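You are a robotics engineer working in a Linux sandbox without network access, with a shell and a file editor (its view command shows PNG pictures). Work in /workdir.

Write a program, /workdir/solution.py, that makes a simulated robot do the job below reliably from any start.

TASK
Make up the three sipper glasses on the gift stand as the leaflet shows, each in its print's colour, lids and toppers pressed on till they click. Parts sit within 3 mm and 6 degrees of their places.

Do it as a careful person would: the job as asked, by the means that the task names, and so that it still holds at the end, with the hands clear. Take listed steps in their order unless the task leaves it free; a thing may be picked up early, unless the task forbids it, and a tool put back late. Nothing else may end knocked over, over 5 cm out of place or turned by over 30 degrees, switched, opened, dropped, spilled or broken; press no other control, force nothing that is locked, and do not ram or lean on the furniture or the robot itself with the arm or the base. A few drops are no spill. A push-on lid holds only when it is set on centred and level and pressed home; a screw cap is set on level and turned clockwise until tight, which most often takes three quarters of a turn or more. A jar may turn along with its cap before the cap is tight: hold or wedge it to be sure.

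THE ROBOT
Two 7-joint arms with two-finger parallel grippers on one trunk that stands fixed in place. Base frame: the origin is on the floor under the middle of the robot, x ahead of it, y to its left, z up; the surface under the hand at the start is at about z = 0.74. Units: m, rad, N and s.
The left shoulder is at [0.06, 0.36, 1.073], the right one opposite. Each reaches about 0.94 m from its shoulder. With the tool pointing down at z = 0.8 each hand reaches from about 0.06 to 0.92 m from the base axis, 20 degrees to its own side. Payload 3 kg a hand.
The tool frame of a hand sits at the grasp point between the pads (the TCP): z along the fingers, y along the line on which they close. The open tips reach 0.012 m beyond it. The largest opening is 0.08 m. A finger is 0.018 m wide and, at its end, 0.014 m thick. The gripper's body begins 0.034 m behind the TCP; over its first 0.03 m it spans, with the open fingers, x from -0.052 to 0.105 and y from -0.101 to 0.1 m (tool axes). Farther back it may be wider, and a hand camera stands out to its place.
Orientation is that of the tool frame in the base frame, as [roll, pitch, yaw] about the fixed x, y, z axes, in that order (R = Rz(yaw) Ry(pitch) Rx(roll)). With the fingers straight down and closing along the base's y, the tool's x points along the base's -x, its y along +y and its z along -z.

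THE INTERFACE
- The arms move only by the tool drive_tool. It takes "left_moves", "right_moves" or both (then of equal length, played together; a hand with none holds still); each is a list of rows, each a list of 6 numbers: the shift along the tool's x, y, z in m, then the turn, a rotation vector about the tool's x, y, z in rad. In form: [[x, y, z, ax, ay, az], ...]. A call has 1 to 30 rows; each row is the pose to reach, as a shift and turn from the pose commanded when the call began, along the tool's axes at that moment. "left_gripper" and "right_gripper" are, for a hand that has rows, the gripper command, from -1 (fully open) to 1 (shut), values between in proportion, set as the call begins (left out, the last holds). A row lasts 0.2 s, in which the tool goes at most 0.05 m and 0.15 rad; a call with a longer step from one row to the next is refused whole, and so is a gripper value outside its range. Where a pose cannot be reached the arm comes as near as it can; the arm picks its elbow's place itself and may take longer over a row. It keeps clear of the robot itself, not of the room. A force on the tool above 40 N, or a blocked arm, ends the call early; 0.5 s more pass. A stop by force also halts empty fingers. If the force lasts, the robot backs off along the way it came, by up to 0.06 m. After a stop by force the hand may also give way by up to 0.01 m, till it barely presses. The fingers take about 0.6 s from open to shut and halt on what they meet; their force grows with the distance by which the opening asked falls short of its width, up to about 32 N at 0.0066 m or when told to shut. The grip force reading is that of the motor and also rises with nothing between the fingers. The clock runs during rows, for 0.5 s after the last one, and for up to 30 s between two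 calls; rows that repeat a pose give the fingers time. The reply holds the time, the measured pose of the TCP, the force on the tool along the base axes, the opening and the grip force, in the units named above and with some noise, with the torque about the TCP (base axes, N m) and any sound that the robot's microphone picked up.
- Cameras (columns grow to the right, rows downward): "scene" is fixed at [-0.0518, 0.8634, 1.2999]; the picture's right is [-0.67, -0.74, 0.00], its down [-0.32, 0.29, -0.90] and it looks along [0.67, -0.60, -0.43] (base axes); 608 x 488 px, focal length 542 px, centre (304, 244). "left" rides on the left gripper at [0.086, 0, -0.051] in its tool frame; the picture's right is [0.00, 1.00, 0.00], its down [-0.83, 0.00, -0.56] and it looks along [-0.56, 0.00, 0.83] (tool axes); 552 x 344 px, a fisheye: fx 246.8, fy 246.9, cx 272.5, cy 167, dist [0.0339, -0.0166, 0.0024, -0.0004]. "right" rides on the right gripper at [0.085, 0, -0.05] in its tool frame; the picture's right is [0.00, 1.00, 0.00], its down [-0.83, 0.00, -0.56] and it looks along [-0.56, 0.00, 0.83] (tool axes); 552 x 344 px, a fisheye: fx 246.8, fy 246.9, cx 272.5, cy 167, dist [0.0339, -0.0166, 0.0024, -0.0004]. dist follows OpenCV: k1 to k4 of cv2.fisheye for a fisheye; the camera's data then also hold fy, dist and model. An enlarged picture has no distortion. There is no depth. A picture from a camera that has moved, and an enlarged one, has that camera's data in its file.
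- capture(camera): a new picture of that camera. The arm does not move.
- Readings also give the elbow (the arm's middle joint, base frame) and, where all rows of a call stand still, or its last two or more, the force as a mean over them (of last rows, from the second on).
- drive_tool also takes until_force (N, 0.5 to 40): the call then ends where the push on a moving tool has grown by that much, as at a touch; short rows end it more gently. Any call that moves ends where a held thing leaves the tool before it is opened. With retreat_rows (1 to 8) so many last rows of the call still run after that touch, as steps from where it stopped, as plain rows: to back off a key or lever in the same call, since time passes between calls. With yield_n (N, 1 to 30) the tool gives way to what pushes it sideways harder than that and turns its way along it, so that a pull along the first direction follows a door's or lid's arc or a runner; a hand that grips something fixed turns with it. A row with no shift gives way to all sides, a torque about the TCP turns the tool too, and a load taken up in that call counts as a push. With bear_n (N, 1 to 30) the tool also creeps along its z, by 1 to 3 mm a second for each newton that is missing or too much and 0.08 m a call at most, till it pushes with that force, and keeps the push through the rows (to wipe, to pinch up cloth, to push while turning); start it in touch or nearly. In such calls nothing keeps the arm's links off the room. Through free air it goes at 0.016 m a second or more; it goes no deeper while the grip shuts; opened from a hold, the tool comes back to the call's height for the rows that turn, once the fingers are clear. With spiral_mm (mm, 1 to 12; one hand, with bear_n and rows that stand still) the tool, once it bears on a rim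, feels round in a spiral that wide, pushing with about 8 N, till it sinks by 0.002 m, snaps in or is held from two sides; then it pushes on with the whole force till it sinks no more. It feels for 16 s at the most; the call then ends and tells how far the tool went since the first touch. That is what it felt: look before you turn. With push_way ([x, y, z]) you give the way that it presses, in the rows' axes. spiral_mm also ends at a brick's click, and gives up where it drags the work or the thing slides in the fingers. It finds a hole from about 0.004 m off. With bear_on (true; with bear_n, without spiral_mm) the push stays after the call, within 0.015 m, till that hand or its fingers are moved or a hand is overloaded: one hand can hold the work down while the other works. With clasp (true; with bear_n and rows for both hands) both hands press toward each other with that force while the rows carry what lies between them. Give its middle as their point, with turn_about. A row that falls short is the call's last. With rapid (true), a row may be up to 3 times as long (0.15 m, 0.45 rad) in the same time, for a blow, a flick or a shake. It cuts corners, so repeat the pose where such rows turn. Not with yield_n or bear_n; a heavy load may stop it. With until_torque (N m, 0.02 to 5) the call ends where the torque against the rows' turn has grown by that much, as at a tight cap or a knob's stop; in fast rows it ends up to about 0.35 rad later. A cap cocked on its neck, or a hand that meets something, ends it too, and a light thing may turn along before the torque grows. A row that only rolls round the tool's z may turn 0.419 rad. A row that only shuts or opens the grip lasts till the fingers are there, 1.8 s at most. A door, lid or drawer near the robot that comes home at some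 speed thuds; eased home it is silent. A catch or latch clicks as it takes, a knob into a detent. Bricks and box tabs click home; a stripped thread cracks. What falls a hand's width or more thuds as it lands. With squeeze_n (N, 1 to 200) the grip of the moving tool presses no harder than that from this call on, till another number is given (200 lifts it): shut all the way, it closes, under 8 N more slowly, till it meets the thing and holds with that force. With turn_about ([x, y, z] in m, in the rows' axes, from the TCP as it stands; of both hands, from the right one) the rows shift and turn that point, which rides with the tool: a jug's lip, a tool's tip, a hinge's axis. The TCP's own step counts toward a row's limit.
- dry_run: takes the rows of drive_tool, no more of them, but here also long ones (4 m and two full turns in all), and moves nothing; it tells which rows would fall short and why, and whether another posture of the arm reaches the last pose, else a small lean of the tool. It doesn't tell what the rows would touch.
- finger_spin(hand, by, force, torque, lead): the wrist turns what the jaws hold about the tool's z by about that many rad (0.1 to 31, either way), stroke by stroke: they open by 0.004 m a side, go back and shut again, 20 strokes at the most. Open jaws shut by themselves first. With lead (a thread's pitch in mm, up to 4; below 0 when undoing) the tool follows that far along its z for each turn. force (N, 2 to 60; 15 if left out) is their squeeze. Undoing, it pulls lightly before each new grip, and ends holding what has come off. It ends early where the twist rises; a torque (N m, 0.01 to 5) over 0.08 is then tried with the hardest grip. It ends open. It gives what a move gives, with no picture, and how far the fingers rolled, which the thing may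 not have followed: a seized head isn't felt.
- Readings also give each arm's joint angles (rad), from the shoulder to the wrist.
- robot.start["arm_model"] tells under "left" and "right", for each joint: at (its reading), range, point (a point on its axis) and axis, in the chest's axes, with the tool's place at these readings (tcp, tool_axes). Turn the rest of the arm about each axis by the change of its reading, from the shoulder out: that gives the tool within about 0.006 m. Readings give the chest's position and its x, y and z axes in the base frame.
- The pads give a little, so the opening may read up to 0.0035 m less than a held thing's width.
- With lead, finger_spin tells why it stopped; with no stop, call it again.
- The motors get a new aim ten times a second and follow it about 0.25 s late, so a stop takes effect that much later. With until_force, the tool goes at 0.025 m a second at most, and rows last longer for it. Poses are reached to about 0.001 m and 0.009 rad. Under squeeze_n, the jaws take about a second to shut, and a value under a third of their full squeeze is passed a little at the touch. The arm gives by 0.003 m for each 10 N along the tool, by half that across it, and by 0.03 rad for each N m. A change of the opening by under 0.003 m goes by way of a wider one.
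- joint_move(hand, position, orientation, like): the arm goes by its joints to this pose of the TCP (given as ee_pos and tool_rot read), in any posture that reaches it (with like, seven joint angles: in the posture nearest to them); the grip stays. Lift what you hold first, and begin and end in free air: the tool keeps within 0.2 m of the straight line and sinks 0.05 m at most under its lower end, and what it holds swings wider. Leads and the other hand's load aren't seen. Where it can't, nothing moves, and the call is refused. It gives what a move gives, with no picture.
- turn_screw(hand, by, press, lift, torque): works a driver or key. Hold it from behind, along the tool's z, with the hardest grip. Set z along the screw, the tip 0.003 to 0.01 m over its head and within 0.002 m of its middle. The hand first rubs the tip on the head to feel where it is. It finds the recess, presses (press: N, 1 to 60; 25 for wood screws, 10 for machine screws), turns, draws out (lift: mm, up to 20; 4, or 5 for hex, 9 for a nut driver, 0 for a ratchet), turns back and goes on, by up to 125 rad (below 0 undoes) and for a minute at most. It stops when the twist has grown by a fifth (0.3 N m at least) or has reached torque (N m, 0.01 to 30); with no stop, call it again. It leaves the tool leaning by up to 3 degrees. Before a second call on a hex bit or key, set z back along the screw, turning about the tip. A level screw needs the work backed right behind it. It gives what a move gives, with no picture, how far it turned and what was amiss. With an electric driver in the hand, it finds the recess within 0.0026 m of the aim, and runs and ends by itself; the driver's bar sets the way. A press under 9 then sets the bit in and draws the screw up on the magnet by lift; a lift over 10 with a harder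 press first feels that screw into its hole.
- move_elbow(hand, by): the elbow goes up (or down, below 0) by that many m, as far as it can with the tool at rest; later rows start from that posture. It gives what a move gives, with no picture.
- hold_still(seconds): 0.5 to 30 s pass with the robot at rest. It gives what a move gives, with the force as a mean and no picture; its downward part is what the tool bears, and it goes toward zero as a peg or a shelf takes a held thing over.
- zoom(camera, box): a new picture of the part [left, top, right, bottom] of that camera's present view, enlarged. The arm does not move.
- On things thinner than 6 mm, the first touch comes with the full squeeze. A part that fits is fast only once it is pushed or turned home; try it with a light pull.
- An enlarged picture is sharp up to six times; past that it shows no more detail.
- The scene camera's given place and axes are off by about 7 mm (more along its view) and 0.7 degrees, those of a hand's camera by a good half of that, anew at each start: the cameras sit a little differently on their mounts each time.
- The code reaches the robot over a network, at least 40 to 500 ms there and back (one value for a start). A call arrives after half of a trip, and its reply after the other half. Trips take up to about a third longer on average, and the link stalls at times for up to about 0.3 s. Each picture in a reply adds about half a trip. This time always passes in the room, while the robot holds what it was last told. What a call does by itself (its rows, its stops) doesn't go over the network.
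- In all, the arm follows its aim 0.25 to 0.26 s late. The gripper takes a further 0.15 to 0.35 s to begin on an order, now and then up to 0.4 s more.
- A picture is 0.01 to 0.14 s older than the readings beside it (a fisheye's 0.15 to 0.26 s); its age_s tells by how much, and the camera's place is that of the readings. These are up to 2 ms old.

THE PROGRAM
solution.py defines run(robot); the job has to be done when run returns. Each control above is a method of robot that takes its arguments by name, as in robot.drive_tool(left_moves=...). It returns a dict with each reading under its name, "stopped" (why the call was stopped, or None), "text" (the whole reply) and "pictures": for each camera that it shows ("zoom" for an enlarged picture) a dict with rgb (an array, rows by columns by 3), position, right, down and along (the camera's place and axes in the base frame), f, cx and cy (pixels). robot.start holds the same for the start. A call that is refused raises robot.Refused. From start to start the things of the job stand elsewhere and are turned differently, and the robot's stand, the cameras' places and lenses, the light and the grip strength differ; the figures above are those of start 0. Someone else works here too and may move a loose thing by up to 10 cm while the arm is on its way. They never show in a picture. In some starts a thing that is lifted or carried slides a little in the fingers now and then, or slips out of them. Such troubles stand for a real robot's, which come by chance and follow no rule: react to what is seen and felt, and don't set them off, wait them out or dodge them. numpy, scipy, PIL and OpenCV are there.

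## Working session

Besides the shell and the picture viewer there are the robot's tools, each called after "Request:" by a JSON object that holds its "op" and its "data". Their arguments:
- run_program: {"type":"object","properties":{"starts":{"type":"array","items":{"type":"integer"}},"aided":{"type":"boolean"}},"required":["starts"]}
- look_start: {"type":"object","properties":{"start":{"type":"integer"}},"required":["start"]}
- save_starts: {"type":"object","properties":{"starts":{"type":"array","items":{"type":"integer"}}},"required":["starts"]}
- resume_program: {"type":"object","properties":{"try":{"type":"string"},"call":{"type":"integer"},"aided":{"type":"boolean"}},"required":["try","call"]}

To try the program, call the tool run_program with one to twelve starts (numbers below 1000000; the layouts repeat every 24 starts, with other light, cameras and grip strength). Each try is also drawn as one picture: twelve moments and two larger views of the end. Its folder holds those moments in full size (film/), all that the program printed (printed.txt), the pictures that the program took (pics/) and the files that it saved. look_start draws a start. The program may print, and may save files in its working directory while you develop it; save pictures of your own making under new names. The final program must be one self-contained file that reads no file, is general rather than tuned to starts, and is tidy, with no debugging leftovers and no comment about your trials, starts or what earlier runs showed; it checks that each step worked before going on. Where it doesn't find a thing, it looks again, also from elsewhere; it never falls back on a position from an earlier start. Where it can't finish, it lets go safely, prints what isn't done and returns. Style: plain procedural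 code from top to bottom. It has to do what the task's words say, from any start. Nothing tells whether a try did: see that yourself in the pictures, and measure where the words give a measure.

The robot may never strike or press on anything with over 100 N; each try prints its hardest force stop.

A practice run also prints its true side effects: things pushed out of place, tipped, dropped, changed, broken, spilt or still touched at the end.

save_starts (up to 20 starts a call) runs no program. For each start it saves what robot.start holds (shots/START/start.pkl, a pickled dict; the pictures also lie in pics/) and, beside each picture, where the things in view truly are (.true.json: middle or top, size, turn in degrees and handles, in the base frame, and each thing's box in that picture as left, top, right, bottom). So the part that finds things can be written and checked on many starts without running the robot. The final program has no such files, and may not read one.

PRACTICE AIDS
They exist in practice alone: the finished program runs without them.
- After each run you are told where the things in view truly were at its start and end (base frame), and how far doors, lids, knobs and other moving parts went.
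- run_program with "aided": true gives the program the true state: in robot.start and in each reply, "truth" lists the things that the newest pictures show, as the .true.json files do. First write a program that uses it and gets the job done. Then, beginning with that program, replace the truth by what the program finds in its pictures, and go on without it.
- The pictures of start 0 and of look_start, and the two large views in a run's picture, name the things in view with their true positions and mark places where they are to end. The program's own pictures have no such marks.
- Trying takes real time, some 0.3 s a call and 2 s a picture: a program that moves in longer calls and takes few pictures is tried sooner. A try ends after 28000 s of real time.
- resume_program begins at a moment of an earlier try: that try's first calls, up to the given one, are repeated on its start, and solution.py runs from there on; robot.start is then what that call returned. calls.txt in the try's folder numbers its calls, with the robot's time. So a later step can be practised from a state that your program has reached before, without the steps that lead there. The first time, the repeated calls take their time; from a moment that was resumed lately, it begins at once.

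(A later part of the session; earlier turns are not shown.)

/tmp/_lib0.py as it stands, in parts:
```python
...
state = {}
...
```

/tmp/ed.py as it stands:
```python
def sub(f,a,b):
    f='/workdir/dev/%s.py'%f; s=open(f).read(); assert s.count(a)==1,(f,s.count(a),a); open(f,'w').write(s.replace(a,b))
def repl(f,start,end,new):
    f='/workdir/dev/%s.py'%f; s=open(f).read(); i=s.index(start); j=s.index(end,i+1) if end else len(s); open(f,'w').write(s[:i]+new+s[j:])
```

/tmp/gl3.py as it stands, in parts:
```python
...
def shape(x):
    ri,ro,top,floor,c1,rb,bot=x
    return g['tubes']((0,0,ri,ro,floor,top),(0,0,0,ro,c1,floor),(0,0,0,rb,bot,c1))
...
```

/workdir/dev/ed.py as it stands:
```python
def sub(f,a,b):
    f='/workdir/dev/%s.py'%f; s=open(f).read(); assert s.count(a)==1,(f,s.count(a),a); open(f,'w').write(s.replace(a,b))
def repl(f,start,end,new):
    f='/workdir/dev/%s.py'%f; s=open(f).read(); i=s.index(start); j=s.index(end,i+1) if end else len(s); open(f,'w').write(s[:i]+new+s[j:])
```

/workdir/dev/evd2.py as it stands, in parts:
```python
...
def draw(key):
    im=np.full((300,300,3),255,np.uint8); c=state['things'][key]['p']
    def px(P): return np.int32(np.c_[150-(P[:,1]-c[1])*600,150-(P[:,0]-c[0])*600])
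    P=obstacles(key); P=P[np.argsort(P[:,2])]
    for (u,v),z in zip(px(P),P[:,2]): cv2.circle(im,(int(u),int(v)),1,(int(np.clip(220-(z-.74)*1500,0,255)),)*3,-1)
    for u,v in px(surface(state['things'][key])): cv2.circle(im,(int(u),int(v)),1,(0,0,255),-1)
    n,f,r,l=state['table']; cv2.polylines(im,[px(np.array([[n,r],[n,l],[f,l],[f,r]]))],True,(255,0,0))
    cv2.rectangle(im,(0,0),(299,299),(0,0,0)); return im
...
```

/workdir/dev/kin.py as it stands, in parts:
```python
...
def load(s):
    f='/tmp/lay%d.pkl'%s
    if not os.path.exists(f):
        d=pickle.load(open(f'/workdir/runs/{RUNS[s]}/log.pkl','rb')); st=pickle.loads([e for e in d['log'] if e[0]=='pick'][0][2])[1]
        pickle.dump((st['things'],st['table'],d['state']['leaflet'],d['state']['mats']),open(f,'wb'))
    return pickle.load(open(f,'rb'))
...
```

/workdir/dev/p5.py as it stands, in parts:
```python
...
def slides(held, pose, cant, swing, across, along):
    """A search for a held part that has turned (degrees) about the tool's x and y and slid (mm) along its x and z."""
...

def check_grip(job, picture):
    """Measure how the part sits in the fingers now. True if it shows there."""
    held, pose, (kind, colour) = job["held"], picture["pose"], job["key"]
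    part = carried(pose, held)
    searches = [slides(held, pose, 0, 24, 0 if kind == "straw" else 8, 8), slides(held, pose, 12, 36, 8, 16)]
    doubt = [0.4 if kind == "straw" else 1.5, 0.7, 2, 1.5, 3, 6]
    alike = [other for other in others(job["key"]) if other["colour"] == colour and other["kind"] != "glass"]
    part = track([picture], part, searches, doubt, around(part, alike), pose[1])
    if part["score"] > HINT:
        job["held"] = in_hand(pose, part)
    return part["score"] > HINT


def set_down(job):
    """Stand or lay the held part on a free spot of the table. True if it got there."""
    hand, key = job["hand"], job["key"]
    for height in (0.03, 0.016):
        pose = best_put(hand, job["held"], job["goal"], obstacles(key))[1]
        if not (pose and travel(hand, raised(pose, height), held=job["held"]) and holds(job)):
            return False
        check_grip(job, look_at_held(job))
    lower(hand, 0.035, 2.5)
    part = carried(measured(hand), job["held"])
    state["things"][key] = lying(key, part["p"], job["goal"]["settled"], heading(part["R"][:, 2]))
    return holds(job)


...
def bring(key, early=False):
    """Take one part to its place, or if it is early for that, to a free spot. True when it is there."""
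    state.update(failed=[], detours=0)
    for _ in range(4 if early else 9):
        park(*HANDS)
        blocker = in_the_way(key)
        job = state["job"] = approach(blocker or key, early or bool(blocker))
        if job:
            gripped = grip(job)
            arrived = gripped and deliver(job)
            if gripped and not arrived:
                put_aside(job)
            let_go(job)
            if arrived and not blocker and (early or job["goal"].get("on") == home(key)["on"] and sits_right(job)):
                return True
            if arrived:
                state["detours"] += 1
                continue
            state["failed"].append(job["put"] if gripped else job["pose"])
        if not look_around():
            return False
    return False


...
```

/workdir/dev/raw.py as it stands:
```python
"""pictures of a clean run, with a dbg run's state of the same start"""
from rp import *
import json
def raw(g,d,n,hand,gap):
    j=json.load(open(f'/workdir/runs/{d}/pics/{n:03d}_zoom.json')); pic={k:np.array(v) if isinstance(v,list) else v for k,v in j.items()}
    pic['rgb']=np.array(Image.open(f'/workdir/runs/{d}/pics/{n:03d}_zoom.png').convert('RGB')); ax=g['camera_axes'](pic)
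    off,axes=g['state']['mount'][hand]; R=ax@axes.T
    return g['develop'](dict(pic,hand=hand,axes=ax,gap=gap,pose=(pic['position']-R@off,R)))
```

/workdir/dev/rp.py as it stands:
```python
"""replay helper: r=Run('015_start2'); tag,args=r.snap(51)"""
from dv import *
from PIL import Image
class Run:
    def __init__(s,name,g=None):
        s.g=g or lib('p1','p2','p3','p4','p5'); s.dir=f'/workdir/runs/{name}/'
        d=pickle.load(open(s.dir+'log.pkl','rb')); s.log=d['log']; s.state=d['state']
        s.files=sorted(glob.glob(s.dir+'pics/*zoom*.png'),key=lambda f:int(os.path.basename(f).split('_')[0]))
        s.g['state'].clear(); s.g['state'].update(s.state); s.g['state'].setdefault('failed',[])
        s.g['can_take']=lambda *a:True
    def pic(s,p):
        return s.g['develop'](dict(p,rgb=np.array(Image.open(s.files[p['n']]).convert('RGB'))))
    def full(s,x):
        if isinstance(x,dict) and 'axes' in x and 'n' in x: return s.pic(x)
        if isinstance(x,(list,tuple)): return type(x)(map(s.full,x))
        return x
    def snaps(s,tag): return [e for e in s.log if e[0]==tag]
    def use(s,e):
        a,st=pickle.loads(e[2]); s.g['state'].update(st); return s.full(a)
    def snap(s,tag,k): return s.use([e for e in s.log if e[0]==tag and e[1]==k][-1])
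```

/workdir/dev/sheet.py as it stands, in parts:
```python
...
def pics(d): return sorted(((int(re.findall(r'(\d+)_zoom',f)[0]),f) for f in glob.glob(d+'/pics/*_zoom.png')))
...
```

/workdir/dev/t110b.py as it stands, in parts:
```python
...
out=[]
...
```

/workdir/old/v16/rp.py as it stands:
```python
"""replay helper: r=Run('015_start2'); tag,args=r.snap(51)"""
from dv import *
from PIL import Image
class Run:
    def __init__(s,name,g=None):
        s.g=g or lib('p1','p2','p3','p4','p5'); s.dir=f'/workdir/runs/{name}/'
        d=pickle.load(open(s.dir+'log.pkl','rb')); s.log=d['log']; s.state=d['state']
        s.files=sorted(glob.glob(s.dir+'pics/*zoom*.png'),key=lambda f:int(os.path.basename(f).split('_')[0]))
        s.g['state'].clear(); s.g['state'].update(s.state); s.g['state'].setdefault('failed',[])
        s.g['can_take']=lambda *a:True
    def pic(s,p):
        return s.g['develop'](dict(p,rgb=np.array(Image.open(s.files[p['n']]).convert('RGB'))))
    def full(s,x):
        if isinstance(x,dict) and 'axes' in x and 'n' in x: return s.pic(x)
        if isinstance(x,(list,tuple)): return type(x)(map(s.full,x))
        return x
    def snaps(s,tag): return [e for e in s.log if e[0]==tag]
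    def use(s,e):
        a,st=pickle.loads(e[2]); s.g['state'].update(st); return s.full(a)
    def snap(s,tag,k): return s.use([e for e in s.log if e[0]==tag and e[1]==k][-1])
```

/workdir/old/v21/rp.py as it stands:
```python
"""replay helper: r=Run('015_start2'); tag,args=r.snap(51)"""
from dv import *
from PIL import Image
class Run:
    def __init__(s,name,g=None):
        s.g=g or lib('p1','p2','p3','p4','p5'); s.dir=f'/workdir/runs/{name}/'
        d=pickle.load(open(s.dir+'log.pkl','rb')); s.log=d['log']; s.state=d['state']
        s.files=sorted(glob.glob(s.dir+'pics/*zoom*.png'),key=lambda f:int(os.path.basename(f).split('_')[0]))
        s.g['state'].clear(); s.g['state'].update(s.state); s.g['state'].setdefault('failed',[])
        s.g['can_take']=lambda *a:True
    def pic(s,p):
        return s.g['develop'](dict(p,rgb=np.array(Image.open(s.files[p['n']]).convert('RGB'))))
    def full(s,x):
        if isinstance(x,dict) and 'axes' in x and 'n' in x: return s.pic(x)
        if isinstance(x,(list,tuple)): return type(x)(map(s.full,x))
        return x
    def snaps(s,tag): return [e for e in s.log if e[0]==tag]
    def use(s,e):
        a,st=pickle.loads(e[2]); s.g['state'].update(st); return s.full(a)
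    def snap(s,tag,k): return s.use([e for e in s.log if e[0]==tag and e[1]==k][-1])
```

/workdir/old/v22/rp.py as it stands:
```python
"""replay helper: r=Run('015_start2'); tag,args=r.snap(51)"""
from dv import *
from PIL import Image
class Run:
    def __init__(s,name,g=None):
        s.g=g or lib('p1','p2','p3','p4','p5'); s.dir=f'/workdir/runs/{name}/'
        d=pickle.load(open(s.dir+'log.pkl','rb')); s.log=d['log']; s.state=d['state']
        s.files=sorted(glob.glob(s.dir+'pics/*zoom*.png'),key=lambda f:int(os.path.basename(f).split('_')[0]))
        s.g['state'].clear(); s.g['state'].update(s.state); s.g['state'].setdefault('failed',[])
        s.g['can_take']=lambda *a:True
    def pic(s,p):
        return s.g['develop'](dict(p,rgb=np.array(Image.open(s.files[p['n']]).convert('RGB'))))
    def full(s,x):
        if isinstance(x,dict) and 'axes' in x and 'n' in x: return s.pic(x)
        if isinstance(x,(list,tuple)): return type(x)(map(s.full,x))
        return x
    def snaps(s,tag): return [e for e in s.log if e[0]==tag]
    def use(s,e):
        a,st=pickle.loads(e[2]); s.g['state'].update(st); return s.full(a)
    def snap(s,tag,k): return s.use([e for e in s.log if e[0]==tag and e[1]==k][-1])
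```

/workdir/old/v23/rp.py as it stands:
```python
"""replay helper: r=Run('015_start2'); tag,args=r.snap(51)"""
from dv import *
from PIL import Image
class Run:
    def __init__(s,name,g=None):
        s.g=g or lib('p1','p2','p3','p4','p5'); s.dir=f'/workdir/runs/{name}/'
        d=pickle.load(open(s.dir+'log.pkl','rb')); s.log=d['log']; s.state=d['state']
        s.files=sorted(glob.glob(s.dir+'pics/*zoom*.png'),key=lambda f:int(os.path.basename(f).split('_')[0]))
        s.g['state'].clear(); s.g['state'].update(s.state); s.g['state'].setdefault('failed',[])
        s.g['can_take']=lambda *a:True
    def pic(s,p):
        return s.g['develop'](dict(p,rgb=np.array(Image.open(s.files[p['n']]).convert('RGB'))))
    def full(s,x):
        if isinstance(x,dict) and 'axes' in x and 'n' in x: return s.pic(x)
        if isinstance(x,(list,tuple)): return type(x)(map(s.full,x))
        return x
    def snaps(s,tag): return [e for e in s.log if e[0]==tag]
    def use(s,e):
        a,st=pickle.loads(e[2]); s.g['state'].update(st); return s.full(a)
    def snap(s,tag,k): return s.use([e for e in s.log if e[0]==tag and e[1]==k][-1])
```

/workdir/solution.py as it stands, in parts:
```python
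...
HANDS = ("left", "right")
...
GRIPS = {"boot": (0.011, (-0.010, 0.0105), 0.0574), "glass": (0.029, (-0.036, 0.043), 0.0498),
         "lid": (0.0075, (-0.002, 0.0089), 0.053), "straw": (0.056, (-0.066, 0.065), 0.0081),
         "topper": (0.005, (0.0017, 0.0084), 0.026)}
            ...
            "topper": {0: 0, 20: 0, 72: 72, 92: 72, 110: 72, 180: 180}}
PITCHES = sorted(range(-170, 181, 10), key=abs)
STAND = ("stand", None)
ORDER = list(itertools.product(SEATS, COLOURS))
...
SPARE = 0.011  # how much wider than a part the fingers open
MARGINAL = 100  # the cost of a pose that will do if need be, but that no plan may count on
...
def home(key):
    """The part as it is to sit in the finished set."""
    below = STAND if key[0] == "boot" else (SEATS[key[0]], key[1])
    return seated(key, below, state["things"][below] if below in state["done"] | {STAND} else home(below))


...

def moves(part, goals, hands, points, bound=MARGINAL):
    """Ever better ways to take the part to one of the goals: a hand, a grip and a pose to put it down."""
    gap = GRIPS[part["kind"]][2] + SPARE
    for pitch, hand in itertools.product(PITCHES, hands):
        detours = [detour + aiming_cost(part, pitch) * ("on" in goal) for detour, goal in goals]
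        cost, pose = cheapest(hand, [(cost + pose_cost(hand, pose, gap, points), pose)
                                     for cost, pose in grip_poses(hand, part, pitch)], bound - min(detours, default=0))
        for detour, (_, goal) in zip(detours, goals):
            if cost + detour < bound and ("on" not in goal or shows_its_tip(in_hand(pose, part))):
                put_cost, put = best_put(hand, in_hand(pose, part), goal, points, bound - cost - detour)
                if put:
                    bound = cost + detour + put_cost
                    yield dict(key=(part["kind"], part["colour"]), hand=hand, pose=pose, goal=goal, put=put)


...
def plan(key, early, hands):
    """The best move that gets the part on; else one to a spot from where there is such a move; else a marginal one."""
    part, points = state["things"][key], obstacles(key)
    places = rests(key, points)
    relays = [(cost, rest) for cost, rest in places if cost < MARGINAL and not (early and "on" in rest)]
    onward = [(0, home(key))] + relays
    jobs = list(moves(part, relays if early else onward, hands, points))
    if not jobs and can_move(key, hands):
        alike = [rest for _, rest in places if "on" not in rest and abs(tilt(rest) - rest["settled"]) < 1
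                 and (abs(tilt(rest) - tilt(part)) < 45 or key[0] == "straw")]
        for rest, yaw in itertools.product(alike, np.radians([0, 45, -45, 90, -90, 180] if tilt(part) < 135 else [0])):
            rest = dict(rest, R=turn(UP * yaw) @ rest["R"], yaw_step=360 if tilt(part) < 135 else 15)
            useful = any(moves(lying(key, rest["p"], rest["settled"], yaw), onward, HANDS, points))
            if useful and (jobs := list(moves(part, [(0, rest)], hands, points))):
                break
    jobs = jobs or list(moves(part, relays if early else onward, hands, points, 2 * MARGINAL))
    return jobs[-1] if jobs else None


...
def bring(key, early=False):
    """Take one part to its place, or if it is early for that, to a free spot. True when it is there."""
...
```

```bash
cd /workdir && cat > dev/t110c.py <<'E'
from raw import *
r=Run('042_start110'); g=r.g; a=r.use(r.snaps('examine')[-1])
key=('boot','pink'); st=g['state']; st['failed']=[]; st['detours']=0
for step in (5,2.5):
  g['PITCHES']=sorted(np.arange(-170,181,step),key=abs)
  for b in pickle.load(open('/tmp/b110.pkl','rb')):
    st['things'][key]=b; t=time.time(); job=g['plan'](key,False,['left'])
    print(step,job and (job['pose'][0],g['angle'](job['pose'][1][:,2],-g['UP']).round(),g['stretch']('left',*job['pose']).round(4),np.round(g['room']('left',job['pose'],.0684,g['obstacles'](key)),4),job['goal'].get('on')),round(time.time()-t,1))
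E
./py dev/t110c.py
cat > dev/t129.py <<'E'
from raw import *
import json
g=lib('p1','p2','p3','p4','p5')
j=json.load(open('/workdir/runs/039_start129/pics/000_right.json')); print(j)
from scipy.spatial.transform import Rotation
r=Run('034_start105'); off,axes=r.state['mount']['right']; print(off,axes)
for n in [653,656,663,670,677,685,688,696,703,711,714,721,728,736,743,749,752,759,766,774,782,785,792,799,807,810,818,825,832,839,847,851,859,885,889,917,921,924]:
    j=json.load(open(f'/workdir/runs/039_start129/pics/{n:03d}_zoom.json')); R=g['camera_axes'](j)@axes.T; p=j['position']-R@off
    tip=p+.122*R[:,2]; print(n,p,'up in tool (deg)',np.degrees(R[2,:2]).round(1),'tip',tip, 'lid in tool x,y', ((np.array([.618,.003,tip[2]])-tip)@R*1000)[:2].round(1))
E
./py dev/t129.py
```

```text
5 (array([0.9277, 0.3097, 0.7682]), np.float64(35.0), np.float64(0.7127), array([0.0459, 0.007 ], dtype=float32), None) 0.2
5 (array([0.9275, 0.3093, 0.768 ]), np.float64(35.0), np.float64(0.7126), array([0.0451, 0.0056], dtype=float32), None) 0.5
5 None 0.5
5 None 0.5
5 (array([0.9296, 0.3081, 0.7659]), np.float64(35.0), np.float64(0.7123), array([0.0443, 0.0031], dtype=float32), None) 0.5
5 (array([0.9264, 0.311 , 0.7693]), np.float64(35.0), np.float64(0.7131), array([0.0475, 0.0109], dtype=float32), None) 0.2
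2.5 (array([0.9277, 0.3097, 0.7682]), np.float64(35.0), np.float64(0.7127), array([0.0459, 0.007 ], dtype=float32), None) 0.3
2.5 (array([0.9302, 0.3076, 0.7667]), np.float64(37.0), np.float64(0.7126), array([0.0451, 0.005 ]), None) 1.0
2.5 (array([0.926 , 0.3096, 0.768 ]), np.float64(38.0), np.float64(0.7049), array([0.0438, 0.0034], dtype=float32), None) 0.9
2.5 (array([0.9285, 0.3106, 0.768 ]), np.float64(37.0), np.float64(0.7133), array([0.049 , 0.0056]), None) 1.0
2.5 (array([0.9296, 0.3081, 0.7659]), np.float64(35.0), np.float64(0.7123), array([0.0443, 0.0031], dtype=float32), None) 1.0
2.5 (array([0.929 , 0.3092, 0.768 ]), np.float64(37.0), np.float64(0.713), array([0.0473, 0.0062]), None) 0.4
{'position': [0.3245, -0.3225, 1.102], 'right': [0.0002, 1.0, -0.0002], 'down': [0.827, -0.0, 0.5621], 'along': [0.5621, -0.0002, -0.827], 'f': 246.8, 'cx': 272.5, 'cy': 167.0, 'fy': 246.9, 'dist': [0.0339, -0.0166, 0.0024, -0.0004], 'model': 'fisheye', 'age_s': 0.165}
[ 0.087  -0.0008 -0.0514] [[ 0.0007 -0.8259 -0.5639]
 [ 1.      0.001  -0.0002]
 [ 0.0007 -0.5639  0.8259]]
653 [0.666  0.0038 0.9777] up in tool (deg) [0.1 0.2] tip [0.6654 0.0039 0.8557] lid in tool x,y [28.  38.2]
656 [ 0.6124 -0.0041  0.9835] up in tool (deg) [-2.3 -0.2] tip [ 0.6156 -0.0005  0.8616] lid in tool x,y [-4.2  0. ]
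663 [ 0.6125 -0.0041  0.9831] up in tool (deg) [-2.5  0.2] tip [0.6151 0.0004 0.8612] lid in tool x,y [-3.7 -0.8]
670 [ 0.6126 -0.0033  0.9832] up in tool (deg) [-2.3 -0.2] tip [0.6158 0.0004 0.8613] lid in tool x,y [-3.4 -0.3]
677 [ 0.6127 -0.0034  0.9829] up in tool (deg) [-2.3 -0.2] tip [0.6159 0.0003 0.861 ] lid in tool x,y [-3.4 -0.1]
685 [ 0.6618 -0.0021  0.9842] up in tool (deg) [-2.3 -0.1] tip [0.6648 0.0019 0.8623] lid in tool x,y [25.8 39. ]
688 [ 0.6116 -0.0058  0.982 ] up in tool (deg) [-2.9  0.2] tip [ 0.6149 -0.0004  0.8602] lid in tool x,y [-4.6 -0.6]
696 [ 0.6115 -0.0053  0.9826] up in tool (deg) [-3.   0.2] tip [0.6148 0.0001 0.8607] lid in tool x,y [-4.2 -0.9]
703 [ 0.6115 -0.0049  0.9829] up in tool (deg) [-2.9  0.2] tip [0.6147 0.0004 0.861 ] lid in tool x,y [-4.  -1.2]
711 [ 0.6615 -0.0047  0.9836] up in tool (deg) [-2.8  0.3] tip [0.6644 0.0005 0.8617] lid in tool x,y [24.8 39.3]
714 [ 0.61   -0.0053  0.9828] up in tool (deg) [-3.  -0.3] tip [ 0.6143 -0.0005  0.861 ] lid in tool x,y [-4.9 -1. ]
721 [ 0.611  -0.0047  0.9817] up in tool (deg) [-2.7  0.3] tip [0.6138 0.0004 0.8598] lid in tool x,y [-4.5 -2. ]
728 [ 0.6104 -0.0061  0.9819] up in tool (deg) [-3.1  0.1] tip [ 0.614  -0.0004  0.86  ] lid in tool x,y [-5.1 -1.3]
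736 [ 0.6109 -0.004   0.9819] up in tool (deg) [-2.7 -0.1] tip [0.6143 0.0006 0.86  ] lid in tool x,y [-4.1 -1.6]
743 [ 0.6104 -0.0053  0.9833] up in tool (deg) [-2.7 -0.1] tip [ 0.6139 -0.0006  0.8614] lid in tool x,y [-5.3 -1.2]
749 [ 0.6635 -0.269   0.909 ] up in tool (deg) [-3.1 -0.1] tip [ 0.6697 -0.2665  0.7872] lid in tool x,y [-66.6 266.1]
752 [ 0.6514 -0.318   0.9106] up in tool (deg) [-3.6  0. ] tip [ 0.6584 -0.3148  0.7888] lid in tool x,y [-95.3 305.8]
759 [ 0.6522 -0.3178  0.9103] up in tool (deg) [-3.6  0.1] tip [ 0.6592 -0.3145  0.7885] lid in tool x,y [-94.5 305.9]
766 [ 0.6511 -0.3183  0.911 ] up in tool (deg) [-4.1  0.1] tip [ 0.6589 -0.3144  0.7893] lid in tool x,y [-94.7 305.6]
774 [ 0.6514 -0.3182  0.9085] up in tool (deg) [-3.5  0.6] tip [ 0.6576 -0.3139  0.7867] lid in tool x,y [-98.2 303.8]
782 [ 0.661  -0.2688  0.9114] up in tool (deg) [-3.5 -0.1] tip [ 0.6678 -0.2659  0.7896] lid in tool x,y [-66.3 265.2]
785 [ 0.6475 -0.3203  0.9127] up in tool (deg) [-3.9 -0.1] tip [ 0.6552 -0.3171  0.7909] lid in tool x,y [-99.8 306.3]
792 [ 0.647  -0.3201  0.9122] up in tool (deg) [-3.9 -0.1] tip [ 0.6547 -0.3169  0.7905] lid in tool x,y [-100.2  305.9]
799 [ 0.6478 -0.3205  0.9119] up in tool (deg) [-4.1  0.3] tip [ 0.6555 -0.3164  0.7902] lid in tool x,y [-99.2 305.8]
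807 [ 0.6589 -0.2707  0.9115] up in tool (deg) [-3.8  0.2] tip [ 0.6662 -0.267   0.7898] lid in tool x,y [-68.8 265.5]
810 [ 0.6464 -0.3211  0.9127] up in tool (deg) [-3.8  0.2] tip [ 0.6537 -0.3174  0.7909] lid in tool x,y [-101.   306.1]
818 [ 0.6463 -0.3214  0.9131] up in tool (deg) [-3.8  0.2] tip [ 0.6536 -0.3177  0.7913] lid in tool x,y [-101.2  306.3]
825 [ 0.6463 -0.3213  0.9124] up in tool (deg) [-3.7 -0.3] tip [ 0.6537 -0.3185  0.7906] lid in tool x,y [-102.  307.]
832 [ 0.6464 -0.3219  0.9111] up in tool (deg) [-4.1  0.3] tip [ 0.6541 -0.3177  0.7894] lid in tool x,y [-101.1  306.3]
839 [ 0.6471 -0.321   0.9118] up in tool (deg) [-3.6  0.2] tip [ 0.6539 -0.3174  0.79  ] lid in tool x,y [-101.3  306. ]
847 [ 0.4799 -0.2661  0.9141] up in tool (deg) [-3.9  0. ] tip [ 0.4874 -0.2626  0.7924] lid in tool x,y [-229.   186.9]
851 [ 0.4636 -0.3166  0.9112] up in tool (deg) [-3.9  0. ] tip [ 0.4711 -0.313   0.7895] lid in tool x,y [-266.8  223.5]
859 [ 0.4647 -0.3165  0.9125] up in tool (deg) [-3.9 -0. ] tip [ 0.4722 -0.313   0.7908] lid in tool x,y [-263.7  226.4]
885 [ 0.4753 -0.2683  0.9141] up in tool (deg) [-4.  -0.1] tip [ 0.483  -0.2649  0.7923] lid in tool x,y [-235.1  185.5]
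889 [ 0.4655 -0.3156  0.9115] up in tool (deg) [-3.5 -0.2] tip [ 0.4724 -0.3128  0.7897] lid in tool x,y [-263.3  226.7]
917 [ 0.5727 -0.2665  0.9144] up in tool (deg) [-7.8  0.5] tip [ 0.5874 -0.2585  0.7935] lid in tool x,y [-135.8  224.6]
921 [ 0.562  -0.3155  0.9047] up in tool (deg) [-7.6  0.4] tip [ 0.5763 -0.308   0.7838] lid in tool x,y [-165.7  265.3]
924 [ 0.5681 -0.311   0.8879] up in tool (deg) [-4.9 -0.1] tip [ 0.5777 -0.3068  0.7664] lid in tool x,y [-167.4  263.4]
```

Request:
{"op": "save_starts", "data": {"starts": [129]}}

```text
shots/129: start.pkl, pics/000_scene.true.json, pics/000_right.true.json, pics/000_left.true.json
```

```bash
cd /workdir && cat > dev/t129b.py <<'E'
from raw import *
g=lib('p1','p2','p3','p4','p5'); st=g['state']
class R: start=pickle.load(open('/workdir/shots/129/start.pkl','rb'))
g['begin'](R); D='039_start129'; T=g['thing']
st.update(things={},done=set(),failed=[],leaflet=np.zeros((0,3)))
seq=iter([70,74,77,80,84,88,90,94]); dev=g['develop']
g['park']=lambda *a:None; g['go_to_view']=lambda *a:True; g['zoom_on']=lambda *a:raw(g,D,next(seq),'right',0)
p=raw(g,D,80,'right',0); c=g['at_height'](p,[p['rgb'].shape[1]/2,p['rgb'].shape[0]/2],.755); print(c)
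cands=[T('lid','yellow',[.658,-.129,.758]),T('lid','purple',[.518,.169,.749]),T('boot','yellow',[.495,.064,.751]),T('lid','pink',[.733,.105,.749])]
tg=min(cands,key=lambda t:np.linalg.norm(t['p']-c)); print(g['measure_mount']('right',tg),st['mount_error']['right'])
pickle.dump(dict(st),open('/tmp/st129.pkl','wb'))
E
./py dev/t129b.py
cat > dev/t129c.py <<'E'
from raw import *
g=lib('p1','p2','p3','p4','p5'); st=g['state']; st.update(pickle.load(open('/tmp/st129.pkl','rb'))); D='039_start129'; T=g['thing']
st['things']={('lid','yellow'):T('lid','yellow',[.618,.003,.843]),('boot','yellow'):T('boot','yellow',[.617,.003,.763])}
known=list(st['things'].values()); ims=[]
bm=g['best_match']
def spy(pics,guesses,shifts,doubt,known=(),*a,**k):
    b=bm(pics,guesses,shifts,doubt,known,*a,**k); h=g['in_hand'](pics[0]['pose'],b); ax=h['R'][:,2]
    f=g['fit'](pics,b,[.01]*6,known)
    print('  %4d guesses: score %.2f fit %.2f col %.2f runs %.2f'%(len(guesses),b['score'],f['score'],g['colour_agreement'](pics,b,known),g['straw_paint'](pics,b,-.072,known)),'top',((h['p']+.0654*ax)*1000).round(1),'tip',((h['p']-.066*ax)*1000).round(1))
    ims.append(draw(g,pics[0],[b],size=3)); return b
g['best_match']=spy
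for n in (653,685,711,749,917):
    pic=raw(g,D,n,'right',.0073); job=dict(held=T('straw','yellow',[0,0,.056],np.diag([-1.,1,-1])),key=('straw','yellow'),hand='right'); print(n)
    g['check_grip'](job,pic)
Image.fromarray(np.hstack(ims[:3])).save('/workdir/look/t129.png')
E
./py dev/t129c.py
```

```text
[ 0.6541 -0.1285  0.755 ]
True [-0.0033  0.0021  0.      0.003  -0.0026  0.0057]
653
     1 guesses: score 0.30 fit 0.53 col 0.58 runs 0.05 top [-0.4 -1.4 -8.8] tip [  0.   -1.1 122.6]
    25 guesses: score 0.31 fit 0.53 col 0.58 runs 0.05 top [-0.8 -1.4 -8.6] tip [ -0.1  -1.1 122.8]
   481 guesses: score 0.35 fit 0.55 col 0.63 runs 0.05 top [-6.8 -1.1 -5.5] tip [ -1.5  -1.1 125.8]
685
     1 guesses: score 0.32 fit 0.53 col 0.60 runs 0.05 top [-0.5 -1.5 -8.7] tip [  0.1  -1.2 122.7]
    25 guesses: score 0.32 fit 0.53 col 0.61 runs 0.05 top [-1.  -1.4 -8.5] tip [  0.   -1.1 122.9]
   481 guesses: score 0.35 fit 0.56 col 0.62 runs 0.05 top [-6.7 -1.1 -5.5] tip [ -1.4  -1.2 125.8]
711
     1 guesses: score 0.30 fit 0.53 col 0.56 runs 0.05 top [-0.4 -1.5 -8.8] tip [  0.1  -1.  122.6]
    25 guesses: score 0.30 fit 0.53 col 0.57 runs 0.05 top [-0.8 -1.5 -8.6] tip [  0.   -1.  122.8]
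   481 guesses: score 0.33 fit 0.55 col 0.59 runs 0.05 top [-5.3 -1.2 -6.2] tip [ -1.1  -1.1 125.1]
749
     1 guesses: score 0.37 fit 0.56 col 0.66 runs 0.05 top [-0.2 -1.5 -8.9] tip [  1.2  -1.2 122.5]
    25 guesses: score 0.37 fit 0.55 col 0.67 runs 0.05 top [-1.1 -1.5 -8.4] tip [  1.1  -1.2 122.9]
   481 guesses: score 0.39 fit 0.56 col 0.69 runs 0.05 top [-7.9 -1.1 -5. ] tip [ -0.3  -1.3 126.2]
917
     1 guesses: score 0.17 fit 0.54 col 0.63 runs 0.95 top [-5.2 -1.3 -6.8] tip [  4.9  -1.2 124.2]
    25 guesses: score 0.31 fit 0.49 col 0.61 runs 0.05 top [ 1.  -1.  -9.8] tip [ 11.2  -1.6 121.2]
   481 guesses: score 0.25 fit 0.39 col 0.63 runs 0.05 top [-10.3  -0.8  -2.9] tip [ 46.1  -4.3 115.6]
```

View /workdir/look/t129.png

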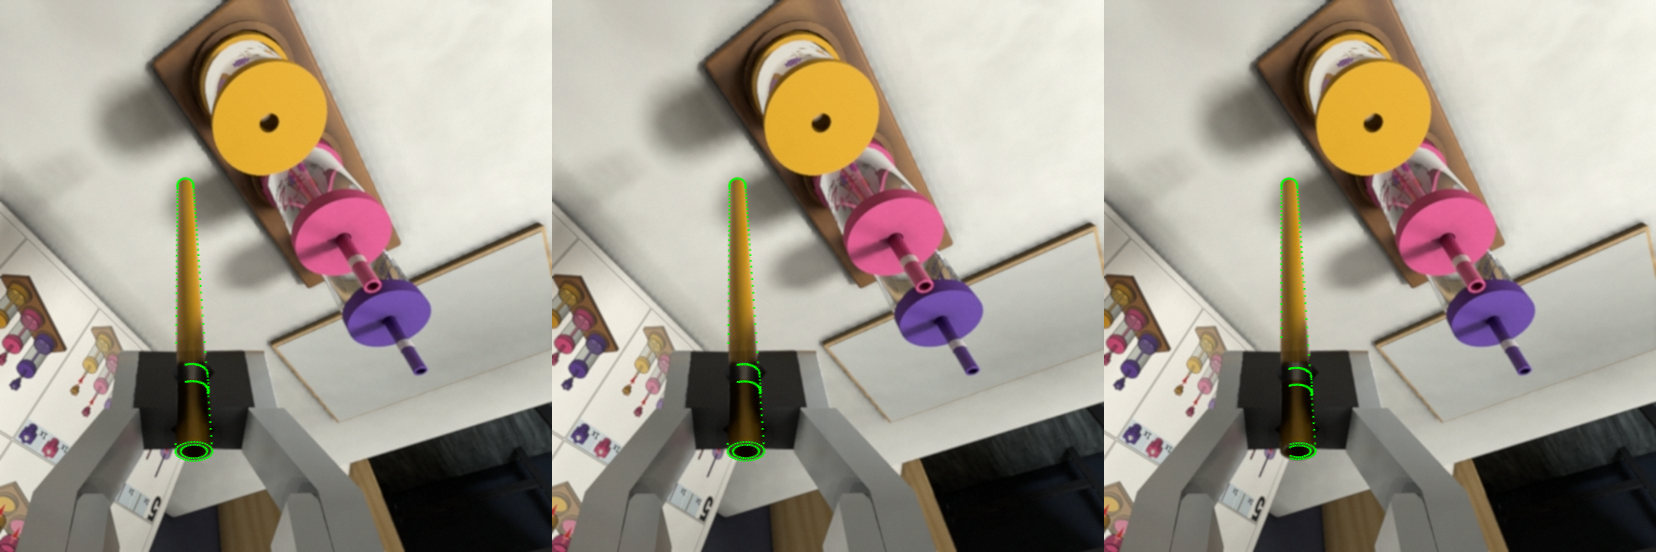

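```bash
cd /workdir && cat > /tmp/e.py <<'E'
from ed import *
sub('p5','''    searches = [slides(held, pose, 0, 24, 0 if kind == "straw" else 8, 8), slides(held, pose, 12, 36, 8, 16)]
''','''    # The pads' grooves centre a straw that runs along the fingers; a single picture can't tell its distance.
    grooved = kind == "straw" and abs(held["R"][2, 2]) > 0.97
    searches = [slides(held, pose, 0, 24, 0 if kind == "straw" else 8, 8),
                slides(held, pose, 12, 36, 0 if grooved else 8, 16)]
''')
sub('p5','for _ in range(4 if early else 9):','for _ in range(4 if early else 14):')
sub('p4','''PITCHES = sorted(range(-170, 181, 10), key=abs)
''','')
sub('p4','''def moves(part, goals, hands, points, bound=MARGINAL):
    """Ever better ways to take the part to one of the goals: a hand, a grip and a pose to put it down."""
    gap = GRIPS[part["kind"]][2] + SPARE
    for pitch, hand in itertools.product(PITCHES, hands):''','''def moves(part, goals, hands, points, bound=MARGINAL, pitch_step=10):
    """Ever better ways to take the part to one of the goals: a hand, a grip and a pose to put it down."""
    gap = GRIPS[part["kind"]][2] + SPARE
    for pitch, hand in itertools.product(sorted(np.arange(180, -180, -pitch_step)[::-1], key=abs), hands):''')
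sub('p4','''    jobs = jobs or list(moves(part, relays if early else onward, hands, points, 2 * MARGINAL))
''','''    for pitch_step in (10, 2.5):
        jobs = jobs or list(moves(part, relays if early else onward, hands, points, 2 * MARGINAL, pitch_step))
''')
E
./py /tmp/e.py; for p in 4 5; do diff old/v30/p$p.py dev/p$p.py; done; cp old/v30/solution.py solution.py
python3 -c "
import numpy as np
print(sorted(range(-170,181,10),key=abs)==list(sorted(np.arange(180,-180,-10)[::-1],key=abs)))"
cat > dev/tgrip.py <<'E'
from rp import *
from multiprocessing import Pool
def one(name):
    try: r=Run(name)
    except Exception as e: return []
    g=r.g; out=[]
    old=dict(g); src=open('/workdir/old/v30/p5.py').read(); a=src.index('def check_grip'); exec(src[a:src.index('def set_down')].replace('check_grip','check_old'),g)
    for e in r.snaps('grip'):
        (pic,held,new),_=pickle.loads(e[2])
        if held['kind']!='straw': continue
        pic,held,new=r.use(e); res=[]
        if abs(held['R'][2,2])<=.97: out.append((name,e[1],'cross',None)); continue
        for f in ('check_old','check_grip'):
            job=dict(held=held,key=('straw',held['colour']),hand=pic['hand']); g[f](job,pic); h=job['held']; res.append(np.r_[h['p']+.0654*h['R'][:,2],h['p']-.066*h['R'][:,2]]*1000)
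        out.append((name,e[1],'same' if abs(res[0]-res[1]).max()<.05 else 'diff',res))
    return out
names=[os.path.basename(d) for d in sorted(glob.glob('/workdir/runs/02[456]_*')+glob.glob('/workdir/runs/034_*'))]
with Pool(os.cpu_count()) as P: R=sum(P.map(one,names,1),[])
import collections; print(collections.Counter(x[2] for x in R))
for x in R:
    if x[2]=='diff': print(x[0],x[1],x[3][0].round(1),x[3][1].round(1))
print('largest tip/top x among same',sorted((round(float(abs(x[3][1][[0,3]]).max()),1),x[0],x[1]) for x in R if x[2]=='same')[-8:])
E
nproc; time OMP_NUM_THREADS=1 OPENBLAS_NUM_THREADS=1 timeout 500 ./py dev/tgrip.py; ./py dev/t129c.py | head -12; ./py dev/t110b.py | head -6
```

```text
14d13
< PITCHES = sorted(range(-170, 181, 10), key=abs)
203c202
< def moves(part, goals, hands, points, bound=MARGINAL):
---
> def moves(part, goals, hands, points, bound=MARGINAL, pitch_step=10):
206c205
<     for pitch, hand in itertools.product(PITCHES, hands):
---
>     for pitch, hand in itertools.product(sorted(np.arange(180, -180, -pitch_step)[::-1], key=abs), hands):
239c238,239
<     jobs = jobs or list(moves(part, relays if early else onward, hands, points, 2 * MARGINAL))
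---
>     for pitch_step in (10, 2.5):
>         jobs = jobs or list(moves(part, relays if early else onward, hands, points, 2 * MARGINAL, pitch_step))
326c326,329
<     searches = [slides(held, pose, 0, 24, 0 if kind == "straw" else 8, 8), slides(held, pose, 12, 36, 8, 16)]
---
>     # The pads' grooves centre a straw that runs along the fingers; a single picture can't tell its distance.
>     grooved = kind == "straw" and abs(held["R"][2, 2]) > 0.97
>     searches = [slides(held, pose, 0, 24, 0 if kind == "straw" else 8, 8),
>                 slides(held, pose, 12, 36, 0 if grooved else 8, 16)]
484c487
<     for _ in range(4 if early else 9):
---
>     for _ in range(4 if early else 14):
True
2
Counter({'same': 114, 'cross': 38, 'diff': 3})
026_start61 55 [-14.8   3.8   5.9  54.9 -22.1 114.2] [ -9.4   3.5   2.   54.9 -22.  113.7]
026_start61 57 [-14.1   2.8   5.4  65.  -24.6 106.7] [ -6.6   2.2  -0.1  64.8 -24.7 106.9]
026_start61 63 [  0.7  -0.  -10.6   0.5   0.  120.8] [ -7.7   2.6  -5.1  69.6 -21.5  98.3]
largest tip/top x among same [(21.2, '034_start106', 58), (21.4, '024_start43', 63), (21.7, '034_start99', 67), (22.4, '024_start21', 57), (22.6, '025_start49', 66), (22.6, '026_start60', 67), (22.6, '034_start99', 59), (22.7, '025_start50', 51)]
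653
     1 guesses: score 0.30 fit 0.53 col 0.58 runs 0.05 top [-0.4 -1.4 -8.8] tip [  0.   -1.1 122.6]
    25 guesses: score 0.31 fit 0.53 col 0.58 runs 0.05 top [-0.8 -1.4 -8.6] tip [ -0.1  -1.1 122.8]
   481 guesses: score 0.31 fit 0.53 col 0.58 runs 0.05 top [-0.8 -1.4 -8.6] tip [ -0.1  -1.1 122.8]
685
     1 guesses: score 0.32 fit 0.53 col 0.60 runs 0.05 top [-0.5 -1.5 -8.7] tip [  0.1  -1.2 122.7]
    25 guesses: score 0.32 fit 0.53 col 0.61 runs 0.05 top [-1.  -1.4 -8.5] tip [  0.   -1.1 122.9]
   481 guesses: score 0.32 fit 0.53 col 0.61 runs 0.05 top [-1.  -1.4 -8.5] tip [  0.   -1.1 122.9]
711
     1 guesses: score 0.30 fit 0.53 col 0.56 runs 0.05 top [-0.4 -1.5 -8.8] tip [  0.1  -1.  122.6]
    25 guesses: score 0.30 fit 0.53 col 0.57 runs 0.05 top [-0.8 -1.5 -8.6] tip [  0.   -1.  122.8]
   481 guesses: score 0.30 fit 0.53 col 0.57 runs 0.05 top [-0.8 -1.5 -8.6] tip [  0.   -1.  122.8]
(203, 208) [0.9397 0.3017 0.7514] tilt 0.2 dist 0.9385 (array([0.9277, 0.3097, 0.7682]), np.float64(35.0), np.float64(0.7127)) 0.7
(246, 250) [0.9394 0.3017 0.7514] tilt 0.7 dist 0.9382 (array([0.9302, 0.3076, 0.7667]), np.float64(37.0), np.float64(0.7126)) 0.7
(288, 292) [0.94   0.302  0.7508] tilt 0.4 dist 0.9389 (array([0.926 , 0.3096, 0.768 ]), np.float64(38.0), np.float64(0.7049)) 0.7
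(330, 334) [0.9399 0.302  0.7509] tilt 0.1 dist 0.9388 (array([0.9285, 0.3106, 0.768 ]), np.float64(37.0), np.float64(0.7133)) 0.7
(372, 376) [0.9402 0.3022 0.7501] tilt 0.6 dist 0.9394 (array([0.9296, 0.3081, 0.7659]), np.float64(35.0), np.float64(0.7123)) 0.7
(441, 445) [0.9395 0.3016 0.7517] tilt 0.3 dist 0.9382 (array([0.929 , 0.3092, 0.768 ]), np.float64(37.0), np.float64(0.713)) 0.8
real	2m4.681s
user	3m57.129s
sys	0m1.148s
```

```bash
cd /workdir && grep -n -B3 -A6 -E "d05[57]|d063" runs/026_start61/log.txt | cut -c1-190 | head -48; cat > dev/t61.py <<'E'
from rp import *
r=Run('026_start61'); g=r.g; ims=[]
src=open('/workdir/old/v30/p5.py').read(); a=src.index('def check_grip'); exec(src[a:src.index('def set_down')].replace('check_grip','check_old'),g)
bm=g['best_match']
def spy(pics,guesses,*a,**k):
    b=bm(pics,guesses,*a,**k); h=g['in_hand'](pics[0]['pose'],b); print('    ',len(guesses),round(b['score'],2),((h['p']-.066*h['R'][:,2])*1000).round(1)); return b
g['best_match']=spy
for k in (55,63):
    pic,held,new=r.snap('grip',k)
    for f in ('check_old','check_grip'):
        print(k,f); job=dict(held=held,key=('straw',held['colour']),hand=pic['hand']); g[f](job,pic); ims.append(cv2.resize(draw(g,pic,[g['carried'](pic['pose'],job['held'])],size=4),(400,400)))
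Image.fromarray(np.hstack(ims)).save('/workdir/look/t61.png')
E
./py dev/t61.py
```

```text
105-1727  729 PICK ('straw', 'purple') 
106-1754  740   examine right pur straw sc48 tilt0.1 at [ 0.686 -0.277  0.811] moved 2.4 d054
107-1773  753   picked ('straw', 'purple') right -18/0 > -10/0 ('lid', 'purple') gap 0.0073 off [ 0.6  0.4 -1.2] held [ 0.6  0.  54.8]
108:1804  760 !! grip pur straw sc48 tilt0.3 at [0.61  0.198 0.924] shift [0. 0. 0.] turn 0.0 d055
109-1804  760 !! support None shift  d056
110-1804  760 !! put aside ('straw', 'purple') holds True
111:1817  765 !! grip pur straw sc48 tilt0.2 at [ 0.697 -0.228  0.845] shift [0. 0. 0.] turn 0.0 d057
112-1817  765   support - holder sc71 tilt0.5 at [ 0.685 -0.277  0.762] shift [-0.7 -0.1  2.3] d058
113-1826  768   support - holder sc74 tilt0.6 at [ 0.685 -0.277  0.763] shift [-0.2 -0.1  0.3] d059
114-1841  777 !! PUSH ('straw', 'purple') False 0.0 [ 0.2 -0.  -5.2] 
115-1848  780   support - holder sc71 tilt0.5 at [ 0.685 -0.277  0.763] shift [0.  0.  0.2] d060
116-1871  789 !! PUSH ('straw', 'purple') False 0.0 [ 0.4  0.3 -5.3] 
117-1879  791   support - holder sc71 tilt0.4 at [ 0.685 -0.277  0.763] shift [-0.2  0.1  0.5] d061
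118-1902  800 !! PUSH ('straw', 'purple') False 1.0 [ 0.7  0.6 -5.7] 
119-1913  803   support - holder sc65 tilt0.4 at [ 0.685 -0.277  0.763] shift [ 0.1 -0.  -0.4] d062
120-1928  812 !! PUSH ('straw', 'purple') False -1.0 [-0.7 -0.9 -5.6] 
121:1938  816 !! grip pur straw sc12 tilt25.7 at [ 0.679 -0.236  0.846] shift [20.5  0.2  4.1] turn 25.9 d063
122-1938  816   support - holder sc78 tilt0.4 at [ 0.685 -0.277  0.763] shift [ 0.1  0.  -0.2] d064
123-1948  821   support - holder sc70 tilt0.8 at [ 0.685 -0.277  0.764] shift [-0.1  0.   1.1] d065
124-2004  828 !! PUSH ('straw', 'purple') False 0.0 [ 0.6  0.5 12.2] 
125-2013  830   support - holder sc74 tilt0.6 at [ 0.685 -0.277  0.763] shift [ 0.1 -0.  -0.4] d066
126-2022  837 !! PUSH ('straw', 'purple') False 2.0 [ 0.4  1.9 12.6] 
127-2028  839   support - holder sc69 tilt1.0 at [ 0.685 -0.277  0.764] shift [0.1 0.  0.3] d067
55 check_old
     1 0.07 [  0.5  -2.5 120.4]
     25 0.08 [ 46.    1.2 117.7]
     481 0.38 [ 54.9 -22.1 114.2]
55 check_grip
     1 0.07 [  0.5  -2.5 120.4]
     25 0.08 [ 46.    1.2 117.7]
     481 0.38 [ 54.9 -22.  113.7]
63 check_old
     1 0.05 [  1.8  -2.7 121. ]
     25 0.13 [ 49.7  -2.2 118.3]
     481 0.23 [-80.3   4.6 106. ]
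63 check_grip
     1 0.05 [  1.8  -2.7 121. ]
     25 0.13 [ 49.7  -2.2 118.3]
     481 0.25 [ 69.6 -21.5  98.3]
```

View /workdir/look/t61.png

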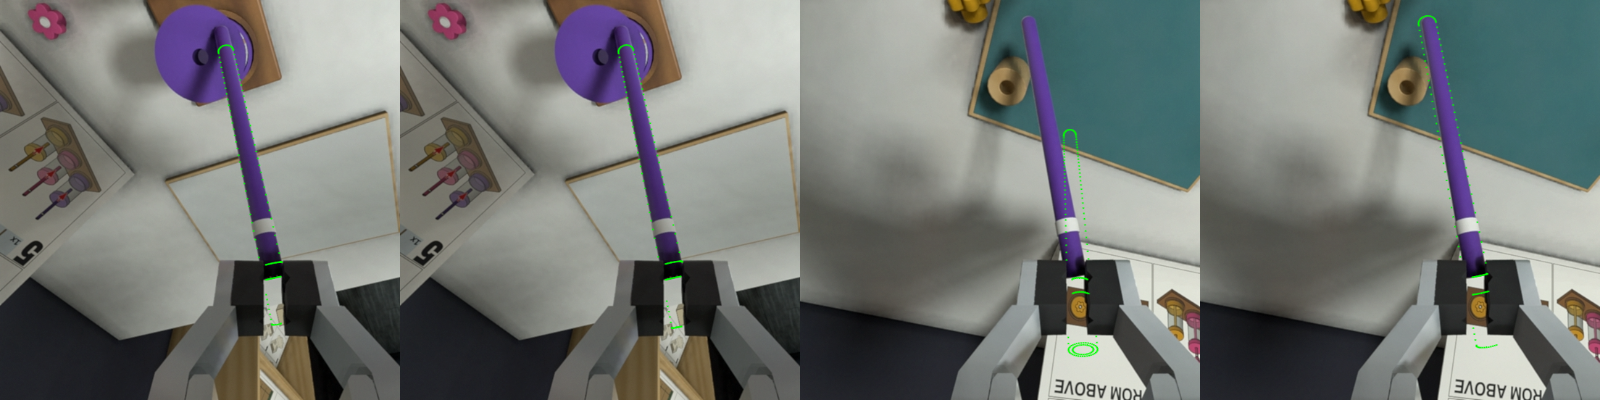

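```bash
cd /workdir && ./mk dbg && cat >> solution.py <<'E'


_full = run
def make_up_glasses():
    state["things"][("boot", "purple")] = home(("boot", "purple")); state["done"].add(("boot", "purple"))
    _p('RESULT', bring(("boot", "pink")))
def run(machine):
    machine.start['pictures'] = {h: machine.capture(camera=h)['pictures'][h] for h in HANDS}
    return _full(machine)
E
```

```text
1978 solution.py
```

Request:
{"op": "resume_program", "data": {"try": "038_start110", "call": 144}}

```text
start 110: the program ran to its end; ended at 621 s after 192 calls; force stops 0; side effects: none; picture: runs/044_start110/film.png
truly, at the start (base frame, m): gift stand middle [0.541, 0.093, 0.749], turned 103.0 degrees; purple glass boot middle [0.591, 0.295, 0.76], turned 173.0 degrees; sipper glass middle [0.698, 0.427, 0.792], turned -52.0 degrees; purple straw middle [0.736, -0.275, 0.815], turned 0.0 degrees; pink glass boot middle [0.863, 0.329, 0.751], turned 43.0 degrees; sipper glass middle [0.539, 0.536, 0.765], turned 179.0 degrees; pink straw middle [0.556, -0.275, 0.815], turned 0.0 degrees; yellow glass boot middle [0.743, 0.14, 0.751], turned 7.0 degrees; sipper glass middle [0.682, 0.285, 0.792], turned 102.0 degrees; yellow straw middle [0.646, -0.275, 0.815], turned 0.0 degrees; purple sipper lid middle [0.79, -0.2, 0.755], turned -100.0 degrees; purple straw topper middle [0.496, -0.129, 0.749], turned 154.0 degrees; pink sipper lid middle [0.619, -0.194, 0.758], turned 50.0 degrees; pink straw topper middle [0.871, -0.326, 0.749], turned 0.0 degrees; yellow sipper lid middle [0.724, -0.081, 0.755], turned -57.0 degrees; yellow straw topper middle [0.548, -0.144, 0.758], turned -90.0 degrees
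truly, at the end (base frame, m): gift stand middle [0.541, 0.093, 0.749], turned 103.0 degrees; purple glass boot middle [0.56, 0.013, 0.763], turned 170.0 degrees; sipper glass middle [0.698, 0.427, 0.792], turned -52.0 degrees; purple straw middle [0.736, -0.275, 0.815], turned 0.0 degrees; pink glass boot middle [0.542, 0.094, 0.763], turned 28.0 degrees; sipper glass middle [0.539, 0.536, 0.765], turned 179.0 degrees; pink straw middle [0.556, -0.275, 0.815], turned 0.0 degrees; yellow glass boot middle [0.743, 0.14, 0.751], turned 7.0 degrees; sipper glass middle [0.682, 0.285, 0.792], turned 102.0 degrees; yellow straw middle [0.646, -0.275, 0.815], turned 0.0 degrees; purple sipper lid middle [0.79, -0.2, 0.755], turned -100.0 degrees; purple straw topper middle [0.496, -0.129, 0.749], turned 154.0 degrees; pink sipper lid middle [0.619, -0.194, 0.758], turned 50.0 degrees; pink straw topper middle [0.871, -0.326, 0.749], turned 0.0 degrees; yellow sipper lid middle [0.724, -0.081, 0.755], turned -57.0 degrees; yellow straw topper middle [0.548, -0.144, 0.758], turned -90.0 degrees
Not done: the pink boot is not in its place.
Not done: the yellow boot is not in its place.
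Not done: the purple glass is not in its place.
Not done: the pink glass is not in its place.
Not done: the yellow glass is not in its place.
Not done: the purple lid is not in its place.
Not done: the pink lid is not in its place.
Not done: the yellow lid is not in its place.
Not done: the purple straw is not in its place.
Not done: the pink straw is not in its place.
Not done: the yellow straw is not in its place.
Not done: the purple topper is not in its place.
Not done: the pink topper is not in its place.
Not done: the yellow topper is not in its place.
```

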